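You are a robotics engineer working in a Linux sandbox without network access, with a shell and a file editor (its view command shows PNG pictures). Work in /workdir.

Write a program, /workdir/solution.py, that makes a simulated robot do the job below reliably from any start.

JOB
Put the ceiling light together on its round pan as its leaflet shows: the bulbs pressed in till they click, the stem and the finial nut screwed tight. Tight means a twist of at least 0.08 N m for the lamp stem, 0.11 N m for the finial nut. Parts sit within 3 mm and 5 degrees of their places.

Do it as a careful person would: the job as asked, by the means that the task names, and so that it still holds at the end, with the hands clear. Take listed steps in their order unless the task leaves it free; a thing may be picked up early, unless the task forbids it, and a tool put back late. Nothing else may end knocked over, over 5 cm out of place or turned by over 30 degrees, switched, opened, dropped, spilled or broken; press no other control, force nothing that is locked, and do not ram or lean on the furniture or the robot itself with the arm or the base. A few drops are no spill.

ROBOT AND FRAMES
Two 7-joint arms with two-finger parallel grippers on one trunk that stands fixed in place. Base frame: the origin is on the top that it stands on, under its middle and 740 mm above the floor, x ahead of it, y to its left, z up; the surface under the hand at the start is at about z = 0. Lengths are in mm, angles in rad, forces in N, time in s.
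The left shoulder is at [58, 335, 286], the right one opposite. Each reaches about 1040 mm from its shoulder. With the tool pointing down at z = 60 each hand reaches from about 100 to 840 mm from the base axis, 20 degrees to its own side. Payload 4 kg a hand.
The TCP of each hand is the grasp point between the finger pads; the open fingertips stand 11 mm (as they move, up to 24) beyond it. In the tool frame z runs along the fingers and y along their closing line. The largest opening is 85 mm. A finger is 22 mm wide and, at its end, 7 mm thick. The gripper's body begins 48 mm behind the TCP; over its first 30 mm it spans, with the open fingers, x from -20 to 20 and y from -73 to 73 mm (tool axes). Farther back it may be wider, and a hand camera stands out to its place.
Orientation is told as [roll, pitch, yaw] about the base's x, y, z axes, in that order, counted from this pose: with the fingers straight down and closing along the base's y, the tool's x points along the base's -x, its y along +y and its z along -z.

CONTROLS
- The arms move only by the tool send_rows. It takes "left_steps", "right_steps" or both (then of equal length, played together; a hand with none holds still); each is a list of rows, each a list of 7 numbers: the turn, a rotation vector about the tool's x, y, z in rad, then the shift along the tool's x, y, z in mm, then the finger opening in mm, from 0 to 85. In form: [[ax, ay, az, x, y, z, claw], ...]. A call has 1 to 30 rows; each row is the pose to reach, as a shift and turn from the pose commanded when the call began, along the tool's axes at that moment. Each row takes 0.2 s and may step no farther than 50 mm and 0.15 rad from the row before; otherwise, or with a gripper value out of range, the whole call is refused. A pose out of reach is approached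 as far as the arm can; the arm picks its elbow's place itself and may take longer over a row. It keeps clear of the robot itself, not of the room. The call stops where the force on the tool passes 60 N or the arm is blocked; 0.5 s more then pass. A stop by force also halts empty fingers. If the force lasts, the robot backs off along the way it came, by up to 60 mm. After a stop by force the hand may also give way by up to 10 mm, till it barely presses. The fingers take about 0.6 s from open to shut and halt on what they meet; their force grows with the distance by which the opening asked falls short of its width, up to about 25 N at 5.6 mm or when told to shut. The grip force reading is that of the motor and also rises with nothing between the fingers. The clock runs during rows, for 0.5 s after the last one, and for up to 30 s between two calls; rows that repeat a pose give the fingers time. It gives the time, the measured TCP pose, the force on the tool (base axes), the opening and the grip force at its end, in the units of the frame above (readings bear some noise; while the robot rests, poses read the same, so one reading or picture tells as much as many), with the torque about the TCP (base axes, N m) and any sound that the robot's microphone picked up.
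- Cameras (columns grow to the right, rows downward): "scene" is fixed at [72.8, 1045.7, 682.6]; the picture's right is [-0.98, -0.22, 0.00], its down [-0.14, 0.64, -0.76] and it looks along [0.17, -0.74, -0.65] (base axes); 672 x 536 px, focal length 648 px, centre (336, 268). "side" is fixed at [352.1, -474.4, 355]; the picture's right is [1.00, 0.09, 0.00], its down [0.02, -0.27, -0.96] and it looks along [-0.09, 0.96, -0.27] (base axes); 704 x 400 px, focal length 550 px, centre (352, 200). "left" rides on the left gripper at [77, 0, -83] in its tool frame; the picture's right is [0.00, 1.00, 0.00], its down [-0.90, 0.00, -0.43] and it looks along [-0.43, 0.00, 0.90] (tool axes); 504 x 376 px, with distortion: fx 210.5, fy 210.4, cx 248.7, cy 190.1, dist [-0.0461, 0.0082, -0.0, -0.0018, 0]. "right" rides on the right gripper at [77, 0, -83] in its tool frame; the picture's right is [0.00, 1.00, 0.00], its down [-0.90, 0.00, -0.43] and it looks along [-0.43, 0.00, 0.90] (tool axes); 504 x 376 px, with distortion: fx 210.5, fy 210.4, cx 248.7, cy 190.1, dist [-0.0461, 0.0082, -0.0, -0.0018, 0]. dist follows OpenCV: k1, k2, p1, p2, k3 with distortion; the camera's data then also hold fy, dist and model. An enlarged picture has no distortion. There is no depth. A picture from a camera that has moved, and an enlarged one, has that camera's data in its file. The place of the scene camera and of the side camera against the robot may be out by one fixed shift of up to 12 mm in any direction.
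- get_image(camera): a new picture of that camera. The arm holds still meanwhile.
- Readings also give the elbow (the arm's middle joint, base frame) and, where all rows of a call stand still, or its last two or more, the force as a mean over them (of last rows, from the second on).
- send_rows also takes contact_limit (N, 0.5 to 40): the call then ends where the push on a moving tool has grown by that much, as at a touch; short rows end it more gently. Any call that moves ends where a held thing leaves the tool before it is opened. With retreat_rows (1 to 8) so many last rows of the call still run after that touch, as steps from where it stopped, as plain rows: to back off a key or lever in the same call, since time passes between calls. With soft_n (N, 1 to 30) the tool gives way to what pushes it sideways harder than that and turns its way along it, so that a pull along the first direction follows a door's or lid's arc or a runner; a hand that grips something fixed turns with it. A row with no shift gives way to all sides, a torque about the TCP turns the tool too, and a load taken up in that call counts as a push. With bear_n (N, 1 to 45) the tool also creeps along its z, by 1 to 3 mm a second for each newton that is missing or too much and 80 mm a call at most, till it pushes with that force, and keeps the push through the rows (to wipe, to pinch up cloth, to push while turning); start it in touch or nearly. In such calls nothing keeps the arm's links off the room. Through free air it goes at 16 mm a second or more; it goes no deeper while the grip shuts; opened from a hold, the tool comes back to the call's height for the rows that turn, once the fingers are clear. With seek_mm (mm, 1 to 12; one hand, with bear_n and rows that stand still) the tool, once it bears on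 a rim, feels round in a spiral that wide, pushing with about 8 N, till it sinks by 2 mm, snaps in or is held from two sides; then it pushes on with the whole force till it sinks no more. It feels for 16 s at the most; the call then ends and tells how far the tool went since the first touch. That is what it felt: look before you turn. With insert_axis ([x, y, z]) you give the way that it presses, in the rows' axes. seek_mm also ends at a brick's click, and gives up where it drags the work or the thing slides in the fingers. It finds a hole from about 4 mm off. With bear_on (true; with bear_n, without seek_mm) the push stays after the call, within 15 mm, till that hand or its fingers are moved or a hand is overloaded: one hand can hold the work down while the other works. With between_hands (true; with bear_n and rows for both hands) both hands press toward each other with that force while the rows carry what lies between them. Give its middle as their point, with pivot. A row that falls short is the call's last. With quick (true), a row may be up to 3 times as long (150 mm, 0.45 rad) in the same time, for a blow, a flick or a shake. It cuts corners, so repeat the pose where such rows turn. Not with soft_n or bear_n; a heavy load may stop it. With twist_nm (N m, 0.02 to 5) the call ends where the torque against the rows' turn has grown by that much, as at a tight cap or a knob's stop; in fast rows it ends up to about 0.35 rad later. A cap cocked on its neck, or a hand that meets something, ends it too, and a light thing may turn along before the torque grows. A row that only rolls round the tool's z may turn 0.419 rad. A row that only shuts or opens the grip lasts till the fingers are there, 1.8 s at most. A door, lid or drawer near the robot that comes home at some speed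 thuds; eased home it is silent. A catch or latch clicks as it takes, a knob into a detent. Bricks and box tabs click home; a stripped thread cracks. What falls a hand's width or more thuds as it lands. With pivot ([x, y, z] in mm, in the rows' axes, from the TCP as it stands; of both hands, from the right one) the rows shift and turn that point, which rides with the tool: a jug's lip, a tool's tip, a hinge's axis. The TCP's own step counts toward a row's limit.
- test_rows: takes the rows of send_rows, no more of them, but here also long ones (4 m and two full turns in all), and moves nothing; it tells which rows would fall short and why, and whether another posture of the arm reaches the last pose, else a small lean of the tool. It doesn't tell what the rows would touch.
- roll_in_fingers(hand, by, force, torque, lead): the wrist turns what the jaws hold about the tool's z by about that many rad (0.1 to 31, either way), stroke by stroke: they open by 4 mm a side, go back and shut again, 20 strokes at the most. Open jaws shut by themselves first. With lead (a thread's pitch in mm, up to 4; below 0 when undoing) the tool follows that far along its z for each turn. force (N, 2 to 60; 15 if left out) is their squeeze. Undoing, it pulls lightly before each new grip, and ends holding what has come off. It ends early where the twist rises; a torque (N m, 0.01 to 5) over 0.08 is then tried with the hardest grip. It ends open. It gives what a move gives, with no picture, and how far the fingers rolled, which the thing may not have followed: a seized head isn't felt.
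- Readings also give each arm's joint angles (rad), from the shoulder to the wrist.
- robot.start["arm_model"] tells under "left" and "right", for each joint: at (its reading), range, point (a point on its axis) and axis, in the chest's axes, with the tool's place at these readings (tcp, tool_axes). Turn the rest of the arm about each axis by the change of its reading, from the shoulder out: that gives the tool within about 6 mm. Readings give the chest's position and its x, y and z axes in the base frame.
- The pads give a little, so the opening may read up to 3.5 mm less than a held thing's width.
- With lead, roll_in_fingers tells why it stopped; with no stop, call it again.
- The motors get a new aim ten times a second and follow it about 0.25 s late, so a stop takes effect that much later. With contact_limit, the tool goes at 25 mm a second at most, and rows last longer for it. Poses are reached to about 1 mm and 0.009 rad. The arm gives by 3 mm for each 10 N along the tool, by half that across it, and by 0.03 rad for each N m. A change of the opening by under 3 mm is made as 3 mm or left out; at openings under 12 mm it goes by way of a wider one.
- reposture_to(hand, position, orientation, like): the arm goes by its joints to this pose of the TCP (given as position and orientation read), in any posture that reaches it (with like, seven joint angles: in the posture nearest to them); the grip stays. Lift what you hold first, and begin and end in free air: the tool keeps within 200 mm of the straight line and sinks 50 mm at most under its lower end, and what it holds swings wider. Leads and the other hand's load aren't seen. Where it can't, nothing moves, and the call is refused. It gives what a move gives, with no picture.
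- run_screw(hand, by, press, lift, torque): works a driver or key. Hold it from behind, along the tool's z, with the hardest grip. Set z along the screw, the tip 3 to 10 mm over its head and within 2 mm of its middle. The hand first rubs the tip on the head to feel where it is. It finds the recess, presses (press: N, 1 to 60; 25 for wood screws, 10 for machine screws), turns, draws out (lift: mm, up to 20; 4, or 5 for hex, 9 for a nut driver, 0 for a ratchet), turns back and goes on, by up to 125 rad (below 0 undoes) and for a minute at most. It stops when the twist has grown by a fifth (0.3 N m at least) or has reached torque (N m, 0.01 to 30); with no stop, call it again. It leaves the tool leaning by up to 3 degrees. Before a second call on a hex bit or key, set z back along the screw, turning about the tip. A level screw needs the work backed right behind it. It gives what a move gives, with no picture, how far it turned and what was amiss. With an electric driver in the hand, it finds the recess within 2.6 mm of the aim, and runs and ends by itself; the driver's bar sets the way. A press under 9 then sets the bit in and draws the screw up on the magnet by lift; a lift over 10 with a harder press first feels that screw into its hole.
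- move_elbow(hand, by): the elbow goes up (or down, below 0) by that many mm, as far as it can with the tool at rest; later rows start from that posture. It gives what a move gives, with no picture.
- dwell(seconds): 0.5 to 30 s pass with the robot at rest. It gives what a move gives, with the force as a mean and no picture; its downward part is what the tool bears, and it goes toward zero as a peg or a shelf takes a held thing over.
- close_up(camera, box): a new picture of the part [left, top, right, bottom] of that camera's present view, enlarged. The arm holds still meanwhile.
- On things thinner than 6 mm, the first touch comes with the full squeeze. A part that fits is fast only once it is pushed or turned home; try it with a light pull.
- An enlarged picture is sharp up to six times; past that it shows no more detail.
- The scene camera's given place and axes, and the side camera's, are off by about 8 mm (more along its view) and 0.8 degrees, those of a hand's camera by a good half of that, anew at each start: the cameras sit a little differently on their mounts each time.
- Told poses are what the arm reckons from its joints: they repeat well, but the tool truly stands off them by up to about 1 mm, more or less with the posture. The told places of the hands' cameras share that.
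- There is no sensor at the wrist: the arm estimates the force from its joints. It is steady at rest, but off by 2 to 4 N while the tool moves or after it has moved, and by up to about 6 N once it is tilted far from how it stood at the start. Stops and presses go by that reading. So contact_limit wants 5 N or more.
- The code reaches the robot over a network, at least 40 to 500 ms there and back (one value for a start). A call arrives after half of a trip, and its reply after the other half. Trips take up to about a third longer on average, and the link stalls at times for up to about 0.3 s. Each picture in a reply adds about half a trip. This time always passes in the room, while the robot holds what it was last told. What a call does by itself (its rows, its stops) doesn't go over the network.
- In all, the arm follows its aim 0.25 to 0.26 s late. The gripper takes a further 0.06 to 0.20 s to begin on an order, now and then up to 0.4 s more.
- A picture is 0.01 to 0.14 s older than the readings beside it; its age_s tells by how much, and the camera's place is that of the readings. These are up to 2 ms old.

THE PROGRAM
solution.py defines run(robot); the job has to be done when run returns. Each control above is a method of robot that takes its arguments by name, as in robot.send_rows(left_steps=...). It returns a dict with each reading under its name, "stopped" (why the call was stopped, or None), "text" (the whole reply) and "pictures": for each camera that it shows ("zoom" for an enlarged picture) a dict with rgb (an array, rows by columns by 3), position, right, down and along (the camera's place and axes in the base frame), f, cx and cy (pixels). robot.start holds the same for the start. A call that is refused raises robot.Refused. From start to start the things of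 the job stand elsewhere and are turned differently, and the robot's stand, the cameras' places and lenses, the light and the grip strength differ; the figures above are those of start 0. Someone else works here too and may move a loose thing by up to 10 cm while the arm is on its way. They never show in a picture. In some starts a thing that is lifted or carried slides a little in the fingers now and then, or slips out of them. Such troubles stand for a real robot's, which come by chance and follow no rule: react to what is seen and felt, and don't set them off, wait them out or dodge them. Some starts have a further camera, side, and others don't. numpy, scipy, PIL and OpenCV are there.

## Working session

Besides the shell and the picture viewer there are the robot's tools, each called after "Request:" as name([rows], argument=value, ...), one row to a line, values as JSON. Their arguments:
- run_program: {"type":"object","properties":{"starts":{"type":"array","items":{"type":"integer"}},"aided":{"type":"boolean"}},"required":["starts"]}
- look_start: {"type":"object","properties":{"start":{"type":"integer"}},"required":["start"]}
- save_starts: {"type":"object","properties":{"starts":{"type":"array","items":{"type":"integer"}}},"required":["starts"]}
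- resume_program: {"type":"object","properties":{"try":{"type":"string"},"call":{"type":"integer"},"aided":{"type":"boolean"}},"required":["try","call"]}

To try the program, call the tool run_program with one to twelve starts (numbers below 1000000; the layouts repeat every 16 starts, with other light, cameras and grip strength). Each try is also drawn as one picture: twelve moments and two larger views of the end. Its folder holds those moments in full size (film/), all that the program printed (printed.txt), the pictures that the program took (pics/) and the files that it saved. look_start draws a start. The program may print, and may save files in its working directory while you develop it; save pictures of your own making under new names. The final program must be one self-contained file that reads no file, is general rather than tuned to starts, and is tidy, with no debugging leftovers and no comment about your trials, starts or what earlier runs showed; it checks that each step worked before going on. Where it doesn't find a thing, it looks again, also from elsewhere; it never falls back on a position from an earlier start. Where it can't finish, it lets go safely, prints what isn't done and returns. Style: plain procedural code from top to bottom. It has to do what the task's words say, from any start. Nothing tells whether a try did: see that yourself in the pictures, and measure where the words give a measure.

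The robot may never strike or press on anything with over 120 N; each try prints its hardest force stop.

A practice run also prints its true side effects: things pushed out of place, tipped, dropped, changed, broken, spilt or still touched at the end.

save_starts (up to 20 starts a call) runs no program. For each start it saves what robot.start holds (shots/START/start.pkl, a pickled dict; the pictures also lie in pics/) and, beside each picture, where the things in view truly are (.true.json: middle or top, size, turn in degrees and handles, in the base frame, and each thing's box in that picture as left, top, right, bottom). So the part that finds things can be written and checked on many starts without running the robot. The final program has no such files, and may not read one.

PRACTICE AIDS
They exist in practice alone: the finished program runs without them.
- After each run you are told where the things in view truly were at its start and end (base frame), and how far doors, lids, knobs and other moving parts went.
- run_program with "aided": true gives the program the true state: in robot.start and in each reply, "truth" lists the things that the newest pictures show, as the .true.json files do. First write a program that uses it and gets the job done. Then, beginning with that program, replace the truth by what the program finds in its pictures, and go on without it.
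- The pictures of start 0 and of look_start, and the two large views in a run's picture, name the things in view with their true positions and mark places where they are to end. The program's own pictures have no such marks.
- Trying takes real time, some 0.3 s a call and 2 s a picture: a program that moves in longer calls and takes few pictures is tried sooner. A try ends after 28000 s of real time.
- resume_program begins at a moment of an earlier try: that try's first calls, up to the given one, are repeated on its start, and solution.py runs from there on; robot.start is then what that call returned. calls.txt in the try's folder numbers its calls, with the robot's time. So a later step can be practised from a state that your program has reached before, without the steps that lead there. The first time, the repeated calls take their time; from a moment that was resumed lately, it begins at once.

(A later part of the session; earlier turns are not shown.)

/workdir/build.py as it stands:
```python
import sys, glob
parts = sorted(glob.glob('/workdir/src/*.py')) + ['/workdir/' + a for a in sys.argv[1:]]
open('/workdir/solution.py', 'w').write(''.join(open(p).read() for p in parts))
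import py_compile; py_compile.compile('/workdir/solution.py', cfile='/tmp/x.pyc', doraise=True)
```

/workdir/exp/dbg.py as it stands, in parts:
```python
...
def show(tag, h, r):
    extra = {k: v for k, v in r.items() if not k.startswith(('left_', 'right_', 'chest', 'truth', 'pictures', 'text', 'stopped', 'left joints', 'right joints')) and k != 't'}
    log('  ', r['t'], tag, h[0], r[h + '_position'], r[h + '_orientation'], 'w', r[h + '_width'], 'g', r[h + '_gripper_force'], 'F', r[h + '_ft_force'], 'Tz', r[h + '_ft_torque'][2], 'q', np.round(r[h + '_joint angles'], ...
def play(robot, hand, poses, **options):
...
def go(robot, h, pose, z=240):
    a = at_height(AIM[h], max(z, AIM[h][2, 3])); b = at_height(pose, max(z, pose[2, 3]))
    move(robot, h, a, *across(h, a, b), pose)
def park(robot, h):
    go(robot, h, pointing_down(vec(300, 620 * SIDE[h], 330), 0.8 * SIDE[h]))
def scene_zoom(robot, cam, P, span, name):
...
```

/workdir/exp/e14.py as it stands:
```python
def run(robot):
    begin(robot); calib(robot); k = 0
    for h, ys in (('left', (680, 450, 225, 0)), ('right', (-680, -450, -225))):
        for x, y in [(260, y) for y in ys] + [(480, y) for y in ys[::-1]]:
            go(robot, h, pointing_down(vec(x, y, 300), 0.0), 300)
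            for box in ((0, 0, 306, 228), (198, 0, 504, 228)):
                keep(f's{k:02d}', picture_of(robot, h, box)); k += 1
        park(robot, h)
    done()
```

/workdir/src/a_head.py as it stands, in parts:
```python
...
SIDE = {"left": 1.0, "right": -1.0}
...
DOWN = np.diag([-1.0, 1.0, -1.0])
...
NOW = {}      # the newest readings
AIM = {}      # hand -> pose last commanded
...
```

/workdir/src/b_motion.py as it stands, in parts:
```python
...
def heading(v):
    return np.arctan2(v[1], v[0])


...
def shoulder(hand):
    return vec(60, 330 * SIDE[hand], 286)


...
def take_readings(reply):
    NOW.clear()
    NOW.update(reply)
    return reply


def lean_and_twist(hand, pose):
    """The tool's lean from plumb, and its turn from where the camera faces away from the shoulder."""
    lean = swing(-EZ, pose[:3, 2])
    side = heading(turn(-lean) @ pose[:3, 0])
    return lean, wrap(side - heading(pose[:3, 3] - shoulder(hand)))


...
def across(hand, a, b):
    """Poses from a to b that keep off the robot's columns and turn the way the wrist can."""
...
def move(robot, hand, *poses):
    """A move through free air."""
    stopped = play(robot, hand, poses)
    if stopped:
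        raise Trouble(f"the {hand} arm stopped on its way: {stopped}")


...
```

```bash
cd /workdir && cat dev/overview.py && python3 dev/overview.py 2>&1 | head -150
```

```text
import pickle, json, numpy as np, cv2, glob, os
def load(n): return pickle.load(open(f'/workdir/shots/{n}/start.pkl','rb'))
def truth(n):
    out={}
    for f in glob.glob(f'/workdir/shots/{n}/pics/*.true.json'):
        for t in json.load(open(f))['things']:
            out[(t['name'],tuple(t['centre']))]=t
    return list(out.values())
if __name__=='__main__':
  for n in range(16):
    s=load(n)
    print('==',n,list(s['pictures']),s['left_position'],s['right_position'],s['chest position'], s['pictures']['scene']['position'], s['left_orientation'], s['right_orientation'])
    for t in sorted(truth(n),key=lambda t:t['name']):
        print('   ',t['name'],t['centre'],t['size'],t['yaw'],t['tilt'],t['foot_top_z'], {k:v for k,v in t.items() if k not in ('name','centre','size','yaw','tilt','foot_top_z','box')} or '')
  for g in range(4):
    ims=[]
    for n in range(4*g,4*g+4):
        im=load(n)['pictures']['scene']['rgb']
        im=cv2.resize(im,(672,536)); cv2.putText(im,str(n),(10,30),0,1,(255,0,0),2); ims.append(im)
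    cv2.imwrite(f'/workdir/view/ov{g}.png',np.vstack([np.hstack(ims[:2]),np.hstack(ims[2:])])[...,::-1])
== 0 ['scene', 'right', 'left', 'side'] [452.6, 600.7, 270.5] [376.1, 20.6, 245.5] [0.1, 0.1, 285.9] [  72.8 1045.7  682.6] [0.0, 0.0, 0.002] [0.001, -0.002, 0.002]
    ball cap [270.0, -25.0, 18.0] [25.0, 25.0, 36.0] -90.0 0 [0.0, 36.0] 
    bulb block [420.0, 210.0, 9.0] [144.0, 48.0, 18.0] -90.0 0 [0.0, 18.0] 
    dome shade [174.0, 603.0, 59.0] [176.0, 176.0, 118.0] 10.0 0 [0.0, 118.0] 
    finial nut [480.0, 286.0, 13.0] [27.0, 25.0, 39.0] 6.0 90 [0.0, 25.0] 
    five tile [359.0, -212.0, 38.0] [42.0, 9.0, 66.0] -90.0 0 [5.0, 71.0] 
    lamp pan [238.0, 350.0, 15.0] [200.0, 200.0, 30.0] -96.0 0 [0.0, 30.0] 
    lamp stem [419.0, 375.0, 68.0] [23.0, 22.0, 124.0] -105.0 0 [6.0, 131.0] 
    leaflet [613.0, 404.0, 133.0] [420.0, 193.0, 265.0] -89.0 0 [0.0, 265.0] 
    light bulb [417.0, 504.0, 19.0] [21.0, 21.0, 61.0] 83.0 90 [8.0, 29.0] 
    light bulb [521.0, 134.0, 11.0] [21.0, 21.0, 61.0] -31.0 90 [0.0, 21.0] 
    light bulb [296.0, 121.0, 11.0] [21.0, 21.0, 61.0] -180.0 90 [-2.0, 24.0] 
    nine tile [359.0, -160.0, 38.0] [42.0, 9.0, 66.0] -90.0 0 [5.0, 71.0] 
    reflector [143.0, 122.0, 20.0] [146.0, 146.0, 40.0] 164.0 0 [0.0, 40.0] 
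    sign post [355.0, -20.0, 47.0] [22.0, 21.0, 93.0] -90.0 0 [0.0, 93.0] 
    trim ring [421.0, 505.0, 4.0] [42.0, 40.0, 8.0] -91.0 0 [0.0, 8.0] 
    zero tile [359.0, -108.0, 38.0] [42.0, 9.0, 66.0] -90.0 0 [5.0, 71.0] 
== 1 ['scene', 'right', 'left', 'side'] [446.4, 501.0, 290.0] [376.2, -5.0, 328.9] [0.2, 0.1, 285.8] [113.2 667.3 843.6] [-0.002, 0.0, -0.001] [0.0, 0.0, 0.0]
    bulb block [420.0, -90.0, 9.0] [144.0, 48.0, 18.0] -90.0 0 [0.0, 18.0] 
    dome shade [321.0, 357.0, 59.0] [176.0, 176.0, 118.0] 14.0 0 [0.0, 118.0] 
    finial nut [469.0, 396.0, 13.0] [27.0, 25.0, 39.0] 142.0 90 [0.0, 25.0] 
    lamp pan [290.0, 113.0, 15.0] [200.0, 200.0, 30.0] -88.0 0 [0.0, 30.0] 
    lamp stem [464.0, 70.0, 68.0] [23.0, 22.0, 124.0] -86.0 0 [6.0, 131.0] 
    leaflet [619.0, 110.0, 133.0] [420.0, 193.0, 265.0] -90.0 0 [0.0, 265.0] 
    light bulb [391.0, 167.0, 11.0] [21.0, 21.0, 61.0] 13.0 90 [-3.0, 25.0] 
    light bulb [542.0, -161.0, 11.0] [21.0, 21.0, 61.0] -30.0 90 [-3.0, 24.0] 
    light bulb [473.0, 12.0, 11.0] [21.0, 21.0, 61.0] 105.0 90 [-4.0, 25.0] 
    reflector [216.0, -137.0, 20.0] [146.0, 146.0, 40.0] 134.0 0 [0.0, 40.0] 
    sign post [355.0, -320.0, 47.0] [22.0, 21.0, 93.0] -90.0 0 [0.0, 93.0] 
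    stem block [464.0, 70.0, 13.0] [60.0, 48.0, 26.0] -86.0 0 [0.0, 26.0] 
    trim ring [442.0, 202.0, 4.0] [42.0, 40.0, 8.0] -64.0 0 [0.0, 8.0] 
== 2 ['scene', 'right', 'left', 'side'] [461.3, 287.2, 277.0] [445.9, -111.4, 270.0] [0.1, -0.1, 285.8] [626.3 761.6 669.4] [0.0, 0.0, 0.002] [0.001, 0.002, 0.0]
    ball cap [270.0, -325.0, 18.0] [25.0, 25.0, 36.0] -90.0 0 [0.0, 36.0] 
    bulb block [420.0, -90.0, 9.0] [144.0, 48.0, 18.0] -90.0 0 [0.0, 18.0] 
    dome shade [276.0, 356.0, 59.0] [176.0, 176.0, 118.0] 154.0 0 [0.0, 118.0] 
    finial nut [410.0, 125.0, 13.0] [27.0, 25.0, 39.0] -22.0 90 [0.0, 25.0] 
    lamp pan [227.0, 103.0, 15.0] [200.0, 200.0, 30.0] 10.0 0 [0.0, 30.0] 
    lamp stem [442.0, 30.0, 68.0] [23.0, 22.0, 124.0] -94.0 0 [6.0, 131.0] 
    leaflet [619.0, 110.0, 133.0] [420.0, 193.0, 265.0] -90.0 0 [0.0, 265.0] 
    light bulb [413.0, -280.0, 11.0] [21.0, 21.0, 61.0] 81.0 90 [-3.0, 24.0] 
    light bulb [508.0, -245.0, 11.0] [21.0, 21.0, 61.0] 19.0 90 [-3.0, 24.0] 
    light bulb [430.0, -220.0, 11.0] [21.0, 21.0, 61.0] 137.0 90 [-2.0, 24.0] 
    nine tile [359.0, -460.0, 38.0] [42.0, 9.0, 66.0] -90.0 0 [5.0, 71.0] 
    reflector [209.0, -188.0, 20.0] [146.0, 146.0, 40.0] 179.0 0 [0.0, 40.0] 
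    sign post [355.0, -320.0, 47.0] [22.0, 21.0, 93.0] -90.0 0 [0.0, 93.0] 
    stem block [442.0, 30.0, 13.0] [60.0, 48.0, 26.0] -94.0 0 [0.0, 26.0] 
    trim ring [430.0, 360.0, 4.0] [42.0, 40.0, 8.0] 88.0 0 [0.0, 8.0] 
    zero tile [359.0, -408.0, 38.0] [42.0, 9.0, 66.0] -90.0 0 [5.0, 71.0] 
== 3 ['scene', 'right', 'left', 'side'] [415.8, 196.3, 275.3] [449.6, -95.9, 256.6] [-0.0, -0.2, 285.8] [253.3 746.8 609.1] [0.0, 0.0, 0.0] [0.0, 0.0, 0.0]
    ball cap [270.0, -425.0, 18.0] [25.0, 25.0, 36.0] -90.0 0 [0.0, 36.0] 
    bulb block [420.0, -190.0, 9.0] [144.0, 48.0, 18.0] -90.0 0 [0.0, 18.0] 
    dome shade [384.0, 291.0, 59.0] [176.0, 176.0, 118.0] -177.0 0 [0.0, 118.0] 
    finial nut [395.0, 148.0, 13.0] [27.0, 25.0, 39.0] 59.0 90 [0.0, 25.0] 
    lamp pan [305.0, 10.0, 15.0] [200.0, 200.0, 30.0] -90.0 0 [0.0, 30.0] 
    lamp stem [473.0, 1.0, 68.0] [23.0, 22.0, 124.0] -97.0 0 [6.0, 131.0] 
    leaflet [616.0, -1.0, 133.0] [420.0, 193.0, 265.0] -90.0 0 [0.0, 265.0] 
    light bulb [465.0, -106.0, 11.0] [21.0, 21.0, 61.0] 38.0 90 [0.0, 21.0] 
    light bulb [382.0, -358.0, 11.0] [21.0, 21.0, 61.0] -110.0 90 [-2.0, 23.0] 
    light bulb [368.0, -152.0, 11.0] [21.0, 21.0, 61.0] 169.0 90 [0.0, 22.0] 
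    reflector [247.0, -223.0, 20.0] [146.0, 146.0, 40.0] -16.0 0 [0.0, 40.0] 
    sign post [355.0, -420.0, 47.0] [22.0, 21.0, 93.0] -90.0 0 [0.0, 93.0] 
    stem block [473.0, 1.0, 13.0] [60.0, 48.0, 26.0] -97.0 0 [0.0, 26.0] 
    trim ring [477.0, 119.0, 4.0] [42.0, 40.0, 8.0] -113.0 0 [0.0, 8.0] 
== 4 ['scene', 'right', 'left', 'side'] [463.6, 593.9, 295.9] [451.2, 91.2, 284.7] [0.1, 0.2, 285.8] [-260.7 1338.5  857.9] [0.0, 0.0, 0.002] [0.001, 0.0, 0.0]
    ball cap [270.0, 75.0, 18.0] [25.0, 25.0, 36.0] -90.0 0 [0.0, 36.0] 
    dome shade [342.0, 776.0, 59.0] [176.0, 176.0, 118.0] 92.0 0 [0.0, 118.0] 
    finial nut [411.0, 645.0, 13.0] [27.0, 25.0, 39.0] 124.0 90 [0.0, 25.0] 
    five tile [359.0, -112.0, 38.0] [42.0, 9.0, 66.0] -90.0 0 [5.0, 71.0] 
    lamp pan [277.0, 494.0, 15.0] [200.0, 200.0, 30.0] -89.0 0 [0.0, 30.0] 
    lamp stem [439.0, 480.0, 68.0] [23.0, 22.0, 124.0] -81.0 0 [6.0, 131.0] 
    leaflet [619.0, 510.0, 133.0] [420.0, 193.0, 265.0] -90.0 0 [0.0, 265.0] 
    light bulb [484.0, 300.0, 11.0] [21.0, 21.0, 61.0] -17.0 90 [-2.0, 24.0] 
    light bulb [469.0, 402.0, 11.0] [21.0, 21.0, 61.0] 63.0 90 [0.0, 21.0] 
    light bulb [326.0, 300.0, 10.0] [21.0, 21.0, 61.0] 175.0 90 [-2.0, 23.0] 
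    nine tile [359.0, -60.0, 38.0] [42.0, 9.0, 66.0] -90.0 0 [5.0, 71.0] 
    reflector [200.0, 301.0, 20.0] [146.0, 146.0, 40.0] 87.0 0 [0.0, 40.0] 
    sign post [355.0, 80.0, 47.0] [22.0, 21.0, 93.0] -90.0 0 [0.0, 93.0] 
    stem block [439.0, 480.0, 13.0] [60.0, 48.0, 26.0] -81.0 0 [0.0, 26.0] 
    trim ring [479.0, 582.0, 4.0] [42.0, 40.0, 8.0] -105.0 0 [0.0, 8.0] 
    zero tile [359.0, -8.0, 38.0] [42.0, 9.0, 66.0] -90.0 0 [5.0, 71.0] 
== 5 ['scene', 'right', 'left', 'side'] [387.6, 504.5, 298.1] [372.2, 57.7, 247.0] [-0.1, -0.0, 285.8] [ -18.9 -222.4  703.4] [0.0, 0.0, 0.002] [0.0, -0.002, 0.002]
    ball cap [270.0, 25.0, 18.0] [25.0, 25.0, 36.0] -90.0 0 [0.0, 36.0] 
    dome shade [258.0, 726.0, 59.0] [176.0, 176.0, 118.0] -6.0 0 [0.0, 118.0] 
    finial nut [426.0, 756.0, 13.0] [27.0, 25.0, 39.0] 57.0 90 [0.0, 25.0] 
    five tile [359.0, -162.0, 38.0] [42.0, 9.0, 66.0] -90.0 0 [5.0, 71.0] 
    lamp pan [275.0, 439.0, 15.0] [200.0, 200.0, 30.0] -93.0 0 [0.0, 30.0] 
    lamp stem [433.0, 425.0, 68.0] [23.0, 22.0, 124.0] -100.0 0 [6.0, 131.0] 
    leaflet [613.0, 456.0, 133.0] [420.0, 193.0, 265.0] -92.0 0 [0.0, 265.0] 
    light bulb [462.0, 363.0, 11.0] [21.0, 21.0, 61.0] 102.0 90 [-3.0, 24.0] 
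    light bulb [414.0, 73.0, 11.0] [21.0, 21.0, 61.0] 18.0 90 [-1.0, 22.0] 
    light bulb [469.0, 308.0, 11.0] [21.0, 21.0, 61.0] 152.0 90 [-4.0, 25.0] 
    nine tile [359.0, -110.0, 38.0] [42.0, 9.0, 66.0] -90.0 0 [5.0, 71.0] 
    reflector [197.0, 197.0, 20.0] [146.0, 146.0, 40.0] 98.0 0 [0.0, 40.0] 
    sign post [355.0, 30.0, 47.0] [22.0, 21.0, 93.0] -90.0 0 [0.0, 93.0] 
    stem block [433.0, 425.0, 13.0] [60.0, 48.0, 26.0] -100.0 0 [0.0, 26.0] 
    trim ring [337.0, 250.0, 4.0] [42.0, 40.0, 8.0] -26.0 0 [0.0, 8.0] 
    zero tile [359.0, -58.0, 38.0] [42.0, 9.0, 66.0] -90.0 0 [5.0, 71.0] 
== 6 ['scene', 'right', 'left', 'side'] [519.3, 250.0, 244.8] [416.8, -193.8, 339.8] [-0.0, 0.0, 285.9] [ 203.8 -976.5  808. ] [0.0, 0.0, 0.0] [0.0, -0.002, 0.0]
    ball cap [270.0, -425.0, 18.0] [25.0, 25.0, 36.0] -90.0 0 [0.0, 36.0] 
    bulb block [420.0, -190.0, 9.0] [144.0, 48.0, 18.0] -90.0 0 [0.0, 18.0] 
    dome shade [345.0, 254.0, 59.0] [176.0, 176.0, 118.0] -137.0 0 [0.0, 118.0] 
    finial nut [464.0, 51.0, 13.0] [27.0, 25.0, 39.0] 96.0 90 [0.0, 25.0] 
    lamp pan [305.0, 10.0, 15.0] [200.0, 200.0, 30.0] -90.0 0 [0.0, 30.0] 
    lamp stem [472.0, -16.0, 68.0] [23.0, 22.0, 124.0] -108.0 0 [6.0, 131.0] 
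    leaflet [619.0, 10.0, 133.0] [420.0, 193.0, 265.0] -90.0 0 [0.0, 265.0] 
    light bulb [466.0, -211.0, 11.0] [21.0, 21.0, 61.0] -19.0 90 [0.0, 21.0] 
    light bulb [150.0, -52.0, 19.0] [21.0, 21.0, 61.0] -86.0 90 [8.0, 29.0] 
    light bulb [499.0, -123.0, 10.0] [21.0, 21.0, 61.0] 40.0 90 [-1.0, 22.0] 
    reflector [252.0, -265.0, 20.0] [146.0, 146.0, 40.0] -73.0 0 [0.0, 40.0] 
    sign post [355.0, -420.0, 47.0] [22.0, 21.0, 93.0] -90.0 0 [0.0, 93.0] 
    stem block [472.0, -16.0, 13.0] [60.0, 48.0, 26.0] -108.0 0 [0.0, 26.0] 
    trim ring [143.0, -60.0, 4.0] [42.0, 40.0, 8.0] 7.0 0 [0.0, 8.0] 
    zero tile [359.0, -508.0, 38.0] [42.0, 9.0, 66.0] -90.0 0 [5.0, 71.0] 
== 7 ['scene', 'right', 'left', 'side'] [456.4, 598.6, 289.4] [376.0, 7.9, 329.8] [-0.0, -0.1, 285.8] [-310.4 -497.2 1178.8] [0.0, 0.0, 0.0] [0.0, 0.0, 0.0]
    bulb block [420.0, -90.0, 9.0] [144.0, 48.0, 18.0] -90.0 0 [0.0, 18.0] 
    dome shade [263.0, 366.0, 59.0] [176.0, 176.0, 118.0] -11.0 0 [0.0, 118.0] 
    finial nut [429.0, 311.0, 13.0] [27.0, 25.0, 39.0] -30.0 90 [0.0, 25.0] 
    lamp pan [286.0, 137.0, 15.0] [200.0, 200.0, 30.0] -92.0 0 [0.0, 30.0] 
    lamp stem [469.0, 37.0, 68.0] [23.0, 22.0, 124.0] -81.0 0 [6.0, 131.0] 
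    leaflet [611.0, 132.0, 133.0] [420.0, 193.0, 265.0] -89.0 0 [0.0, 265.0] 
    light bulb [521.0, -158.0, 11.0] [21.0, 21.0, 61.0] 57.0 90 [-3.0, 25.0] 
    light bulb [357.0, -47.0, 11.0] [21.0, 21.0, 61.0] -174.0 90 [-3.0, 24.0] 
    light bulb [101.0, 80.0, 11.0] [21.0, 21.0, 61.0] 90.0 90 [0.0, 21.0] 
    reflector [267.0, -175.0, 20.0] [146.0, 146.0, 40.0] -96.0 0 [0.0, 40.0] 
    sign post [355.0, -320.0, 47.0] [22.0, 21.0, 93.0] -90.0 0 [0.0, 93.0] 
    stem block [469.0, 37.0, 13.0] [60.0, 48.0, 26.0] -81.0 0 [0.0, 26.0] 
    trim ring [446.0, 150.0, 4.0] [42.0, 40.0, 8.0] 66.0 0 [0.0, 8.0] 
== 8 ['scene', 'right', 'left', 'side'] [393.2, 375.4, 303.7] [376.3, 4.7, 260.5] [-0.0, -0.1, 285.9] [-115.   447.2  909.9] [0.0, -0.003, -0.002] [0.0, 0.0, 0.002]
    ball cap [270.0, -325.0, 18.0] [25.0, 25.0, 36.0] -90.0 0 [0.0, 36.0] 
    bulb block [420.0, -90.0, 9.0] [144.0, 48.0, 18.0] -90.0 0 [0.0, 18.0] 
    dome shade [276.0, 365.0, 59.0] [176.0, 176.0, 118.0] -173.0 0 [0.0, 118.0] 
    finial nut [449.0, 277.0, 13.0] [27.0, 25.0, 39.0] -38.0 90 [0.0, 25.0] 
    lamp pan [263.0, 149.0, 15.0] [200.0, 200.0, 30.0] -89.0 0 [0.0, 30.0] 
    lamp stem [444.0, 41.0, 68.0] [23.0, 22.0, 124.0] -85.0 0 [6.0, 131.0] 
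    leaflet [614.0, 58.0, 133.0] [420.0, 193.0, 265.0] -90.0 0 [0.0, 265.0] 
    light bulb [333.0, -242.0, 11.0] [21.0, 21.0, 61.0] -156.0 90 [-3.0, 25.0] 
    light bulb [467.0, -255.0, 11.0] [21.0, 21.0, 61.0] -67.0 90 [0.0, 21.0] 
    light bulb [290.0, -80.0, 11.0] [21.0, 21.0, 61.0] 24.0 90 [0.0, 21.0] 
    reflector [152.0, -169.0, 20.0] [146.0, 146.0, 40.0] 60.0 0 [0.0, 40.0] 
    sign post [355.0, -320.0, 47.0] [22.0, 21.0, 93.0] -90.0 0 [0.0, 93.0] 
    stem block [444.0, 41.0, 13.0] [60.0, 48.0, 26.0] -85.0 0 [0.0, 26.0] 
    trim ring [471.0, 382.0, 4.0] [42.0, 40.0, 8.0] 91.0 0 [0.0, 8.0] 
== 9 ['scene', 'right', 'left', 'side'] [432.0, 539.1, 305.4] [375.1, 33.2, 286.5] [0.0, 0.0, 285.9] [-211.2 1241.8  988.4] [0.0, 0.0, 0.002] [0.0, 0.0, 0.0]
    ball cap [270.0, -25.0, 18.0] [25.0, 25.0, 36.0] -90.0 0 [0.0, 36.0] 
    bulb block [420.0, 210.0, 9.0] [144.0, 48.0, 18.0] -90.0 0 [0.0, 18.0] 
    dome shade [230.0, 684.0, 59.0] [176.0, 176.0, 118.0] 39.0 0 [0.0, 118.0] 
    finial nut [489.0, 679.0, 13.0] [27.0, 25.0, 39.0] 33.0 90 [0.0, 25.0] 
    five tile [359.0, -212.0, 38.0] [42.0, 9.0, 66.0] -90.0 0 [5.0, 71.0] 
    lamp pan [298.0, 422.0, 15.0] [200.0, 200.0, 30.0] -79.0 0 [0.0, 30.0] 
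    lamp stem [471.0, 339.0, 68.0] [23.0, 22.0, 124.0] -101.0 0 [6.0, 131.0] 
```

```bash
cd /workdir && cat dev/mont.py && python3 dev/mont.py view/a.png 4 0.7 runs/019_start16/s{00,01,02,03,04,05,06,07,08,09,10,11,12,13,14,15}.png && python3 -c "
import cv2; print(cv2.imread('/workdir/runs/019_start16/s00.png').shape, cv2.imread('/workdir/view/a.png').shape)"
```

```text
import sys, cv2, numpy as np
out=sys.argv[1]; cols=int(sys.argv[2]); scale=float(sys.argv[3]); fs=sys.argv[4:]
ims=[cv2.imread(f) for f in fs]
ims=[cv2.resize(i,None,fx=scale,fy=scale,interpolation=cv2.INTER_AREA if scale<1 else cv2.INTER_CUBIC) for i in ims]
h=max(i.shape[0] for i in ims); w=max(i.shape[1] for i in ims)
rows=(len(ims)+cols-1)//cols
M=np.zeros((rows*h,cols*w,3),np.uint8)
for k,i in enumerate(ims):
    cv2.putText(i,fs[k].split('/')[-1][:-4],(4,14),0,0.45,(0,255,255),1)
    M[k//cols*h:k//cols*h+i.shape[0],k%cols*w:k%cols*w+i.shape[1]]=i
cv2.imwrite(out,M)
(376, 504, 3) (1052, 1412, 3)
```

View /workdir/view/a.png

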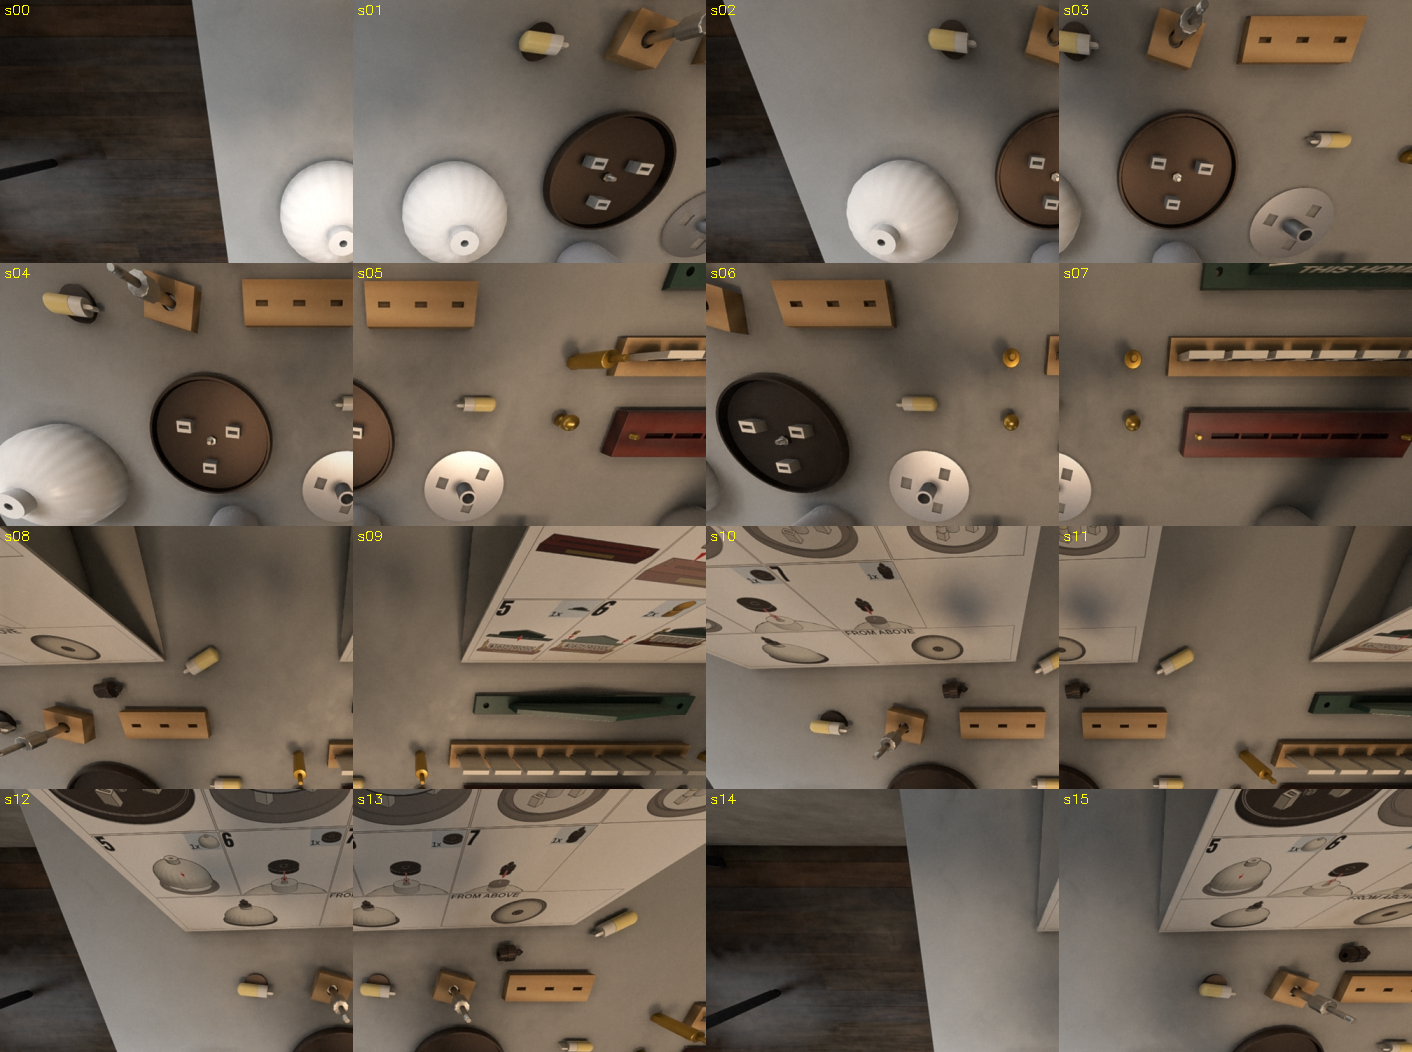

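```bash
cd /workdir && python3 - <<'E'
import re
s=open('exp/dbg.py').read()
s=s.replace("np.round(r[h + '_joint angles'], 1).tolist()[2:]","np.round(r[h + '_joint angles'], 1).tolist()")
s=s.replace("    move(robot, h, a, *across(h, a, b), pose)\n","    move(robot, h, a, *across(h, a, b), pose)\n    if abs(NOW[h + '_joint angles'][2]) > 1.0: unwind(robot, h); show('unwind', h, NOW)\n")
open('exp/dbg.py','w').write(s)
s=open('src/b_motion.py').read()
s+='''

def unwind(robot, hand):
    """Turns the upper arm back to the middle of its range; the tool ends where it was."""
    pose, joints = AIM[hand], NOW[hand + "_joint angles"]
    like = [-SIDE[hand] * heading(pose[:3, 3] - shoulder(hand)), 0.2, 0, joints[3], 0, joints[5],
            -SIDE[hand] * lean_and_twist(hand, pose)[1]]
    angles = Rotation.from_matrix(pose[:3, :3] @ DOWN).as_euler("xyz")
    take_readings(robot.reposture_to(hand=hand, position=pose[:3, 3].tolist(), orientation=angles.tolist(),
                                     like=[float(angle) for angle in like]))
'''
open('src/b_motion.py','w').write(s)
E
python3 build.py exp/dbg.py exp/e14.py
```

```text
(no output)
```

Request:
run_program(starts=[19,22,24,25,26,27,28,29,30,31])

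```text
start 19: the program ran to its end; ended at 103 s after 59 calls; force stops 0; side effects: none; picture: runs/020_start19/film.png
truly, at the start (base frame, mm): lamp pan middle [305.0, 10.0, 15.0], turned -90.0 degrees; reflector middle [247.0, -223.0, 20.0], turned -16.0 degrees; dome shade middle [384.0, 291.0, 59.0], turned -177.0 degrees; trim ring middle [477.0, 119.0, 4.0], turned -113.0 degrees; light bulb middle [465.0, -106.0, 11.0], turned 38.0 degrees; light bulb middle [382.0, -358.0, 11.0], turned -110.0 degrees; light bulb middle [368.0, -152.0, 11.0], turned 169.0 degrees; lamp stem middle [473.0, 1.0, 68.0], turned -97.0 degrees; finial nut middle [395.0, 148.0, 13.0], turned 59.0 degrees; leaflet middle [616.0, -1.0, 133.0], turned -90.0 degrees; bulb block middle [420.0, -190.0, 9.0], turned -90.0 degrees; stem block middle [473.0, 1.0, 13.0], turned -97.0 degrees; sign post middle [355.0, -420.0, 47.0], turned -90.0 degrees
truly, at the end (base frame, mm): lamp pan middle [305.0, 10.0, 15.0], turned -90.0 degrees; reflector middle [247.0, -223.0, 20.0], turned -16.0 degrees; dome shade middle [384.0, 291.0, 59.0], turned -177.0 degrees; trim ring middle [477.0, 119.0, 4.0], turned -113.0 degrees; light bulb middle [465.0, -106.0, 11.0], turned 38.0 degrees; light bulb middle [382.0, -358.0, 11.0], turned -110.0 degrees; light bulb middle [368.0, -152.0, 11.0], turned 169.0 degrees; lamp stem middle [473.0, 1.0, 68.0], turned -97.0 degrees; finial nut middle [395.0, 148.0, 13.0], turned 59.0 degrees; five tile middle [359.0, -612.0, 38.0], turned -90.0 degrees; dollar tile middle [359.0, -664.0, 38.0], turned -90.0 degrees; nine tile middle [359.0, -560.0, 38.0], turned -90.0 degrees; two tile middle [359.0, -716.0, 38.0], turned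 -90.0 degrees; zero tile middle [359.0, -508.0, 38.0], turned -90.0 degrees; sign plinth middle [250.0, -690.0, 19.0], turned -90.0 degrees; zero tile middle [359.0, -768.0, 38.0], turned -90.0 degrees

start 22: the program ran to its end; ended at 114 s after 60 calls; force stops 0; side effects: none; picture: runs/020_start22/film.png
truly, at the start (base frame, mm): lamp pan middle [305.0, 10.0, 15.0], turned -90.0 degrees; reflector middle [252.0, -265.0, 20.0], turned -73.0 degrees; dome shade middle [345.0, 254.0, 59.0], turned -137.0 degrees; trim ring middle [143.0, -60.0, 4.0], turned 6.0 degrees; light bulb middle [466.0, -211.0, 11.0], turned -19.0 degrees; light bulb middle [150.0, -52.0, 19.0], turned -86.0 degrees; light bulb middle [499.0, -123.0, 10.0], turned 40.0 degrees; lamp stem middle [472.0, -16.0, 68.0], turned -108.0 degrees; finial nut middle [464.0, 51.0, 13.0], turned 96.0 degrees; bulb block middle [420.0, -190.0, 9.0], turned -90.0 degrees; leaflet middle [619.0, 10.0, 133.0], turned -90.0 degrees; sign post middle [355.0, -420.0, 47.0], turned -90.0 degrees; stem block middle [472.0, -16.0, 13.0], turned -108.0 degrees; ball cap middle [270.0, -425.0, 18.0], turned -90.0 degrees; zero tile middle [359.0, -508.0, 38.0], turned -90.0 degrees; nine tile middle [359.0, -560.0, 38.0], turned -90.0 degrees
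truly, at the end (base frame, mm): lamp pan middle [305.0, 10.0, 15.0], turned -90.0 degrees; reflector middle [252.0, -265.0, 20.0], turned -73.0 degrees; dome shade middle [345.0, 254.0, 59.0], turned -137.0 degrees; trim ring middle [143.0, -60.0, 4.0], turned 6.0 degrees; light bulb middle [466.0, -211.0, 11.0], turned -19.0 degrees; light bulb middle [150.0, -52.0, 19.0], turned -86.0 degrees; light bulb middle [499.0, -123.0, 10.0], turned 40.0 degrees; lamp stem middle [472.0, -16.0, 68.0], turned -108.0 degrees; finial nut middle [464.0, 51.0, 13.0], turned 96.0 degrees; five tile middle [359.0, -612.0, 38.0], turned -90.0 degrees; dollar tile middle [359.0, -664.0, 38.0], turned -90.0 degrees; nine tile middle [359.0, -560.0, 38.0], turned -90.0 degrees; two tile middle [359.0, -716.0, 38.0], turned -90.0 degrees; zero tile middle [359.0, -508.0, 38.0], turned -90.0 degrees; sign plinth middle [250.0, -690.0, 19.0], turned -90.0 degrees; zero tile middle [359.0, -768.0, 38.0], turned -90.0 degrees

start 24: the program ran to its end; ended at 93 s after 57 calls; force stops 0; side effects: none; picture: runs/020_start24/film.png
truly, at the start (base frame, mm): lamp pan middle [263.0, 149.0, 15.0], turned -89.0 degrees; reflector middle [151.0, -169.0, 20.0], turned 59.0 degrees; dome shade middle [276.0, 365.0, 59.0], turned -173.0 degrees; trim ring middle [472.0, 382.0, 4.0], turned 91.0 degrees; light bulb middle [333.0, -242.0, 11.0], turned -156.0 degrees; light bulb middle [467.0, -255.0, 11.0], turned -67.0 degrees; light bulb middle [290.0, -80.0, 11.0], turned 24.0 degrees; lamp stem middle [444.0, 40.0, 68.0], turned -85.0 degrees; finial nut middle [449.0, 277.0, 13.0], turned -38.0 degrees; stem block middle [444.0, 40.0, 13.0], turned -85.0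 degrees; bulb block middle [420.0, -90.0, 9.0], turned -90.0 degrees; leaflet middle [614.0, 58.0, 133.0], turned -90.0 degrees; sign post middle [355.0, -320.0, 47.0], turned -90.0 degrees
truly, at the end (base frame, mm): lamp pan middle [263.0, 149.0, 15.0], turned -89.0 degrees; reflector middle [151.0, -169.0, 20.0], turned 59.0 degrees; dome shade middle [276.0, 365.0, 59.0], turned -173.0 degrees; trim ring middle [472.0, 382.0, 4.0], turned 91.0 degrees; light bulb middle [333.0, -242.0, 11.0], turned -156.0 degrees; light bulb middle [467.0, -255.0, 11.0], turned -67.0 degrees; light bulb middle [290.0, -80.0, 11.0], turned 24.0 degrees; lamp stem middle [444.0, 40.0, 68.0], turned -85.0 degrees; finial nut middle [449.0, 277.0, 13.0], turned -38.0 degrees; two tile middle [359.0, -616.0, 38.0], turned -90.0 degrees; zero tile middle [359.0, -668.0, 38.0], turned -90.0 degrees; dollar tile middle [359.0, -564.0, 38.0], turned -90.0 degrees; three tile middle [359.0, -720.0, 38.0], turned -90.0 degrees; five tile middle [359.0, -512.0, 38.0], turned -90.0 degrees; sign plinth middle [250.0, -590.0, 19.0], turned -90.0 degrees; tile rack middle [360.0, -590.0, 8.0], turned -90.0 degrees

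start 25: the program ran to its end; ended at 83 s after 57 calls; force stops 0; side effects: none; picture: runs/020_start25/film.png
truly, at the start (base frame, mm): lamp pan middle [298.0, 422.0, 15.0], turned -79.0 degrees; reflector middle [249.0, 135.0, 20.0], turned -178.0 degrees; dome shade middle [230.0, 684.0, 59.0], turned 39.0 degrees; trim ring middle [466.0, 484.0, 4.0], turned 78.0 degrees; light bulb middle [259.0, 268.0, 11.0], turned 173.0 degrees; light bulb middle [414.0, 39.0, 11.0], turned 30.0 degrees; light bulb middle [366.0, 234.0, 11.0], turned -176.0 degrees; lamp stem middle [471.0, 339.0, 68.0], turned -101.0 degrees; finial nut middle [489.0, 679.0, 13.0], turned 33.0 degrees; sign post middle [355.0, -20.0, 47.0], turned -90.0 degrees; zero tile middle [359.0, -108.0, 38.0], turned -90.0 degrees; ball cap middle [270.0, -25.0, 18.0], turned -90.0 degrees; nine tile middle [359.0, -160.0, 38.0], turned -90.0 degrees; bulb block middle [420.0, 210.0, 9.0], turned -90.0 degrees; five tile middle [359.0, -212.0, 38.0], turned -90.0 degrees; stem block middle [471.0, 339.0, 13.0], turned -101.0 degrees
truly, at the end (base frame, mm): lamp pan middle [298.0, 422.0, 15.0], turned -79.0 degrees; reflector middle [249.0, 135.0, 20.0], turned -178.0 degrees; dome shade middle [230.0, 684.0, 59.0], turned 39.0 degrees; trim ring middle [466.0, 484.0, 4.0], turned 78.0 degrees; light bulb middle [259.0, 268.0, 11.0], turned 173.0 degrees; light bulb middle [414.0, 39.0, 11.0], turned 30.0 degrees; light bulb middle [366.0, 234.0, 11.0], turned -176.0 degrees; lamp stem middle [471.0, 339.0, 68.0], turned -101.0 degrees; finial nut middle [489.0, 679.0, 13.0], turned 33.0 degrees; six tile middle [359.0, -472.0, 38.0], turned -90.0 degrees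; three tile middle [359.0, -420.0, 38.0], turned -90.0 degrees; zero tile middle [359.0, -368.0, 38.0], turned -90.0 degrees; two tile middle [359.0, -316.0, 38.0], turned -90.0 degrees

start 26: the program ran to its end; ended at 91 s after 57 calls; force stops 0; side effects: none; picture: runs/020_start26/film.png
truly, at the start (base frame, mm): lamp pan middle [223.0, 467.0, 15.0], turned 175.0 degrees; reflector middle [259.0, 210.0, 20.0], turned -7.0 degrees; dome shade middle [196.0, 746.0, 59.0], turned 156.0 degrees; trim ring middle [448.0, 612.0, 4.0], turned -72.0 degrees; light bulb middle [395.0, 730.0, 11.0], turned 31.0 degrees; light bulb middle [613.0, 285.0, 11.0], turned -25.0 degrees; light bulb middle [478.0, 192.0, 11.0], turned 77.0 degrees; lamp stem middle [468.0, 477.0, 68.0], turned -91.0 degrees; finial nut middle [404.0, 437.0, 13.0], turned -147.0 degrees; zero tile middle [359.0, -8.0, 38.0], turned -90.0 degrees; sign post middle [355.0, 80.0, 47.0], turned -90.0 degrees; nine tile middle [359.0, -60.0, 38.0], turned -90.0 degrees; five tile middle [359.0, -112.0, 38.0], turned -90.0 degrees; ball cap middle [270.0, 75.0, 18.0], turned -90.0 degrees; dollar tile middle [359.0, -164.0, 38.0], turned -90.0 degrees; stem block middle [468.0, 477.0, 13.0], turned -91.0 degrees
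truly, at the end (base frame, mm): lamp pan middle [223.0, 467.0, 15.0], turned 175.0 degrees; reflector middle [259.0, 210.0, 20.0], turned -7.0 degrees; dome shade middle [196.0, 746.0, 59.0], turned 156.0 degrees; trim ring middle [448.0, 612.0, 4.0], turned -72.0 degrees; light bulb middle [395.0, 730.0, 11.0], turned 31.0 degrees; light bulb middle [613.0, 285.0, 11.0], turned -25.0 degrees; light bulb middle [478.0, 192.0, 11.0], turned 77.0 degrees; lamp stem middle [468.0, 477.0, 68.0], turned -91.0 degrees; finial nut middle [404.0, 437.0, 13.0], turned -147.0 degrees; six tile middle [359.0, -372.0, 38.0], turned -90.0 degrees; stem block middle [468.0, 477.0, 13.0], turned -91.0 degrees; leaflet middle [613.0, 537.0, 133.0], turned -90.0 degrees; three tile middle [359.0, -320.0, 38.0], turned -90.0 degrees

start 27: the program ran to its end; ended at 103 s after 58 calls; force stops 0; side effects: none; picture: runs/020_start27/film.png
truly, at the start (base frame, mm): lamp pan middle [236.0, 21.0, 15.0], turned 7.0 degrees; reflector middle [213.0, -230.0, 20.0], turned -93.0 degrees; dome shade middle [236.0, 279.0, 59.0], turned 175.0 degrees; trim ring middle [406.0, 155.0, 4.0], turned -80.0 degrees; light bulb middle [472.0, -110.0, 11.0], turned 143.0 degrees; light bulb middle [356.0, -216.0, 11.0], turned 179.0 degrees; light bulb middle [446.0, -310.0, 11.0], turned 138.0 degrees; lamp stem middle [395.0, 75.0, 68.0], turned -103.0 degrees; finial nut middle [426.0, 250.0, 13.0], turned -49.0 degrees; bulb block middle [420.0, -190.0, 9.0], turned -90.0 degrees; leaflet middle [617.0, 32.0, 133.0], turned -92.0 degrees; stem block middle [395.0, 75.0, 13.0], turned -103.0 degrees; sign post middle [355.0, -420.0, 47.0], turned -90.0 degrees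; ball cap middle [270.0, -425.0, 18.0], turned -90.0 degrees; zero tile middle [359.0, -508.0, 38.0], turned -90.0 degrees
truly, at the end (base frame, mm): lamp pan middle [236.0, 21.0, 15.0], turned 7.0 degrees; reflector middle [213.0, -230.0, 20.0], turned -93.0 degrees; dome shade middle [236.0, 279.0, 59.0], turned 175.0 degrees; trim ring middle [406.0, 155.0, 4.0], turned -80.0 degrees; light bulb middle [472.0, -110.0, 11.0], turned 143.0 degrees; light bulb middle [356.0, -216.0, 11.0], turned 179.0 degrees; light bulb middle [446.0, -310.0, 11.0], turned 138.0 degrees; lamp stem middle [395.0, 75.0, 68.0], turned -103.0 degrees; finial nut middle [426.0, 250.0, 13.0], turned -49.0 degrees; five tile middle [359.0, -612.0, 38.0], turned -90.0 degrees; dollar tile middle [359.0, -664.0, 38.0], turned -90.0 degrees; nine tile middle [359.0, -560.0, 38.0], turned -90.0 degrees; two tile middle [359.0, -716.0, 38.0], turned -90.0 degrees; zero tile middle [359.0, -508.0, 38.0], turned -90.0 degrees; sign plinth middle [250.0, -690.0, 19.0], turned -90.0 degrees; zero tile middle [359.0, -768.0, 38.0], turned -90.0 degrees

start 28: the program ran to its end; ended at 98 s after 59 calls; force stops 0; side effects: none; picture: runs/020_start28/film.png
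truly, at the start (base frame, mm): lamp pan middle [310.0, 33.0, 15.0], turned -86.0 degrees; reflector middle [211.0, -233.0, 20.0], turned 1.0 degrees; dome shade middle [305.0, 265.0, 59.0], turned -13.0 degrees; trim ring middle [469.0, 43.0, 4.0], turned -82.0 degrees; light bulb middle [364.0, -162.0, 11.0], turned 178.0 degrees; light bulb middle [443.0, -331.0, 11.0], turned 126.0 degrees; light bulb middle [477.0, -119.0, 11.0], turned -43.0 degrees; lamp stem middle [478.0, -30.0, 68.0], turned -101.0 degrees; finial nut middle [468.0, 147.0, 13.0], turned -31.0 degrees; bulb block middle [412.0, -171.0, 9.0], turned -92.0 degrees; stem block middle [478.0, -30.0, 13.0], turned -101.0 degrees; leaflet middle [619.0, 10.0, 133.0], turned -90.0 degrees; sign post middle [355.0, -420.0, 47.0], turned -90.0 degrees; ball cap middle [270.0, -425.0, 18.0], turned -90.0 degrees
truly, at the end (base frame, mm): lamp pan middle [310.0, 33.0, 15.0], turned -86.0 degrees; reflector middle [211.0, -233.0, 20.0], turned 1.0 degrees; dome shade middle [305.0, 265.0, 59.0], turned -13.0 degrees; trim ring middle [469.0, 43.0, 4.0], turned -82.0 degrees; light bulb middle [364.0, -162.0, 11.0], turned 178.0 degrees; light bulb middle [443.0, -331.0, 11.0], turned 126.0 degrees; light bulb middle [477.0, -119.0, 11.0], turned -43.0 degrees; lamp stem middle [478.0, -30.0, 68.0], turned -101.0 degrees; finial nut middle [468.0, 147.0, 13.0], turned -31.0 degrees; five tile middle [359.0, -612.0, 38.0], turned -90.0 degrees; dollar tile middle [359.0, -664.0, 38.0], turned -90.0 degrees; nine tile middle [359.0, -560.0, 38.0], turned -90.0 degrees; two tile middle [359.0, -716.0, 38.0], turned -90.0 degrees; zero tile middle [359.0, -508.0, 38.0], turned -90.0 degrees; sign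 plinth middle [250.0, -690.0, 19.0], turned -90.0 degrees; zero tile middle [359.0, -768.0, 38.0], turned -90.0 degrees

start 29: the program ran to its end; ended at 86 s after 59 calls; force stops 0; side effects: none; picture: runs/020_start29/film.png
truly, at the start (base frame, mm): lamp pan middle [215.0, -10.0, 15.0], turned -87.0 degrees; reflector middle [274.0, -265.0, 20.0], turned 141.0 degrees; dome shade middle [374.0, 234.0, 59.0], turned -30.0 degrees; trim ring middle [462.0, 56.0, 4.0], turned 21.0 degrees; light bulb middle [485.0, 57.0, 18.0], turned 5.0 degrees; light bulb middle [479.0, -179.0, 11.0], turned -54.0 degrees; light bulb middle [465.0, -73.0, 11.0], turned 95.0 degrees; lamp stem middle [384.0, -4.0, 68.0], turned -68.0 degrees; finial nut middle [358.0, 74.0, 13.0], turned 174.0 degrees; stem block middle [384.0, -4.0, 13.0], turned -68.0 degrees; bulb block middle [420.0, -190.0, 9.0], turned -90.0 degrees; leaflet middle [619.0, 10.0, 133.0], turned -90.0 degrees
truly, at the end (base frame, mm): lamp pan middle [215.0, -10.0, 15.0], turned -87.0 degrees; reflector middle [274.0, -265.0, 20.0], turned 141.0 degrees; dome shade middle [374.0, 234.0, 59.0], turned -30.0 degrees; trim ring middle [462.0, 56.0, 4.0], turned 21.0 degrees; light bulb middle [485.0, 57.0, 18.0], turned 5.0 degrees; light bulb middle [479.0, -179.0, 11.0], turned -54.0 degrees; light bulb middle [465.0, -73.0, 11.0], turned 95.0 degrees; lamp stem middle [384.0, -4.0, 68.0], turned -68.0 degrees; finial nut middle [358.0, 74.0, 13.0], turned 174.0 degrees; five tile middle [360.0, -612.0, 38.0], turned -90.0 degrees; dollar tile middle [360.0, -664.0, 38.0], turned -90.0 degrees; nine tile middle [360.0, -560.0, 38.0], turned -90.0 degrees; two tile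 middle [360.0, -716.0, 38.0], turned -90.0 degrees; zero tile middle [359.0, -508.0, 38.0], turned -90.0 degrees; sign plinth middle [250.0, -690.0, 19.0], turned -90.0 degrees; zero tile middle [360.0, -768.0, 38.0], turned -90.0 degrees

start 30: the program ran to its end; ended at 81 s after 58 calls; force stops 0; side effects: none; picture: runs/020_start30/film.png
truly, at the start (base frame, mm): lamp pan middle [287.0, 381.0, 15.0], turned -97.0 degrees; reflector middle [197.0, 79.0, 20.0], turned -111.0 degrees; dome shade middle [312.0, 631.0, 59.0], turned -87.0 degrees; trim ring middle [483.0, 241.0, 4.0], turned -71.0 degrees; light bulb middle [485.0, 194.0, 11.0], turned -65.0 degrees; light bulb middle [466.0, 119.0, 11.0], turned 26.0 degrees; light bulb middle [414.0, 15.0, 11.0], turned 75.0 degrees; lamp stem middle [438.0, 314.0, 68.0], turned -92.0 degrees; finial nut middle [458.0, 518.0, 13.0], turned 52.0 degrees; sign post middle [355.0, -70.0, 47.0], turned -90.0 degrees; zero tile middle [359.0, -158.0, 38.0], turned -90.0 degrees; ball cap middle [270.0, -75.0, 18.0], turned -90.0 degrees; bulb block middle [417.0, 167.0, 9.0], turned -92.0 degrees; nine tile middle [359.0, -210.0, 38.0], turned -90.0 degrees; five tile middle [359.0, -262.0, 38.0], turned -90.0 degrees; leaflet middle [619.0, 360.0, 133.0], turned -90.0 degrees
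truly, at the end (base frame, mm): lamp pan middle [287.0, 381.0, 15.0], turned -97.0 degrees; reflector middle [197.0, 79.0, 20.0], turned -111.0 degrees; dome shade middle [312.0, 631.0, 59.0], turned -87.0 degrees; trim ring middle [483.0, 241.0, 4.0], turned -71.0 degrees; light bulb middle [485.0, 194.0, 11.0], turned -65.0 degrees; light bulb middle [466.0, 119.0, 11.0], turned 26.0 degrees; light bulb middle [414.0, 15.0, 11.0], turned 75.0 degrees; lamp stem middle [438.0, 314.0, 68.0], turned -92.0 degrees; finial nut middle [458.0, 518.0, 13.0], turned 52.0 degrees; six tile middle [359.0, -522.0, 38.0], turned -90.0 degrees; three tile middle [359.0, -470.0, 38.0], turned -90.0 degrees; zero tile middle [359.0, -418.0, 38.0], turned -90.0 degrees; two tile middle [359.0, -366.0, 38.0], turned -90.0 degrees; sign plinth middle [250.0, -340.0, 19.0], turned -90.0 degrees; dollar tile middle [359.0, -314.0, 38.0], turned -90.0 degrees; tile rack middle [360.0, -340.0, 8.0], turned -90.0 degrees

start 31: the program ran to its end; ended at 98 s after 58 calls; force stops 0; side effects: none; picture: runs/020_start31/film.png
truly, at the start (base frame, mm): lamp pan middle [255.0, 460.0, 15.0], turned -90.0 degrees; reflector middle [84.0, 153.0, 20.0], turned -160.0 degrees; dome shade middle [216.0, 693.0, 59.0], turned -117.0 degrees; trim ring middle [397.0, 683.0, 4.0], turned 31.0 degrees; light bulb middle [276.0, 144.0, 11.0], turned 128.0 degrees; light bulb middle [223.0, 331.0, 11.0], turned 87.0 degrees; light bulb middle [405.0, 126.0, 11.0], turned 76.0 degrees; lamp stem middle [396.0, 429.0, 68.0], turned -93.0 degrees; finial nut middle [404.0, 579.0, 13.0], turned 8.0 degrees; sign post middle [305.0, 30.0, 47.0], turned -90.0 degrees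; zero tile middle [309.0, -58.0, 38.0], turned -90.0 degrees; leaflet middle [559.0, 449.0, 133.0], turned -93.0 degrees; nine tile middle [309.0, -110.0, 38.0], turned -90.0 degrees; ball cap middle [220.0, 25.0, 18.0], turned -90.0 degrees; stem block middle [396.0, 429.0, 13.0], turned -93.0 degrees; five tile middle [309.0, -162.0, 38.0], turned -90.0 degrees
truly, at the end (base frame, mm): lamp pan middle [255.0, 460.0, 15.0], turned -90.0 degrees; reflector middle [84.0, 153.0, 20.0], turned -160.0 degrees; dome shade middle [216.0, 693.0, 59.0], turned -117.0 degrees; trim ring middle [397.0, 683.0, 4.0], turned 31.0 degrees; light bulb middle [276.0, 144.0, 11.0], turned 128.0 degrees; light bulb middle [223.0, 331.0, 11.0], turned 87.0 degrees; light bulb middle [405.0, 126.0, 11.0], turned 76.0 degrees; lamp stem middle [396.0, 429.0, 68.0], turned -93.0 degrees; finial nut middle [404.0, 579.0, 13.0], turned 8.0 degrees; six tile middle [309.0, -422.0, 38.0], turned -90.0 degrees; stem block middle [396.0, 429.0, 13.0], turned -93.0 degrees; three tile middle [309.0, -370.0, 38.0], turned -90.0 degrees; leaflet middle [559.0, 449.0, 133.0], turned -93.0 degrees; zero tile middle [309.0, -318.0, 38.0], turned -90.0 degrees
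```

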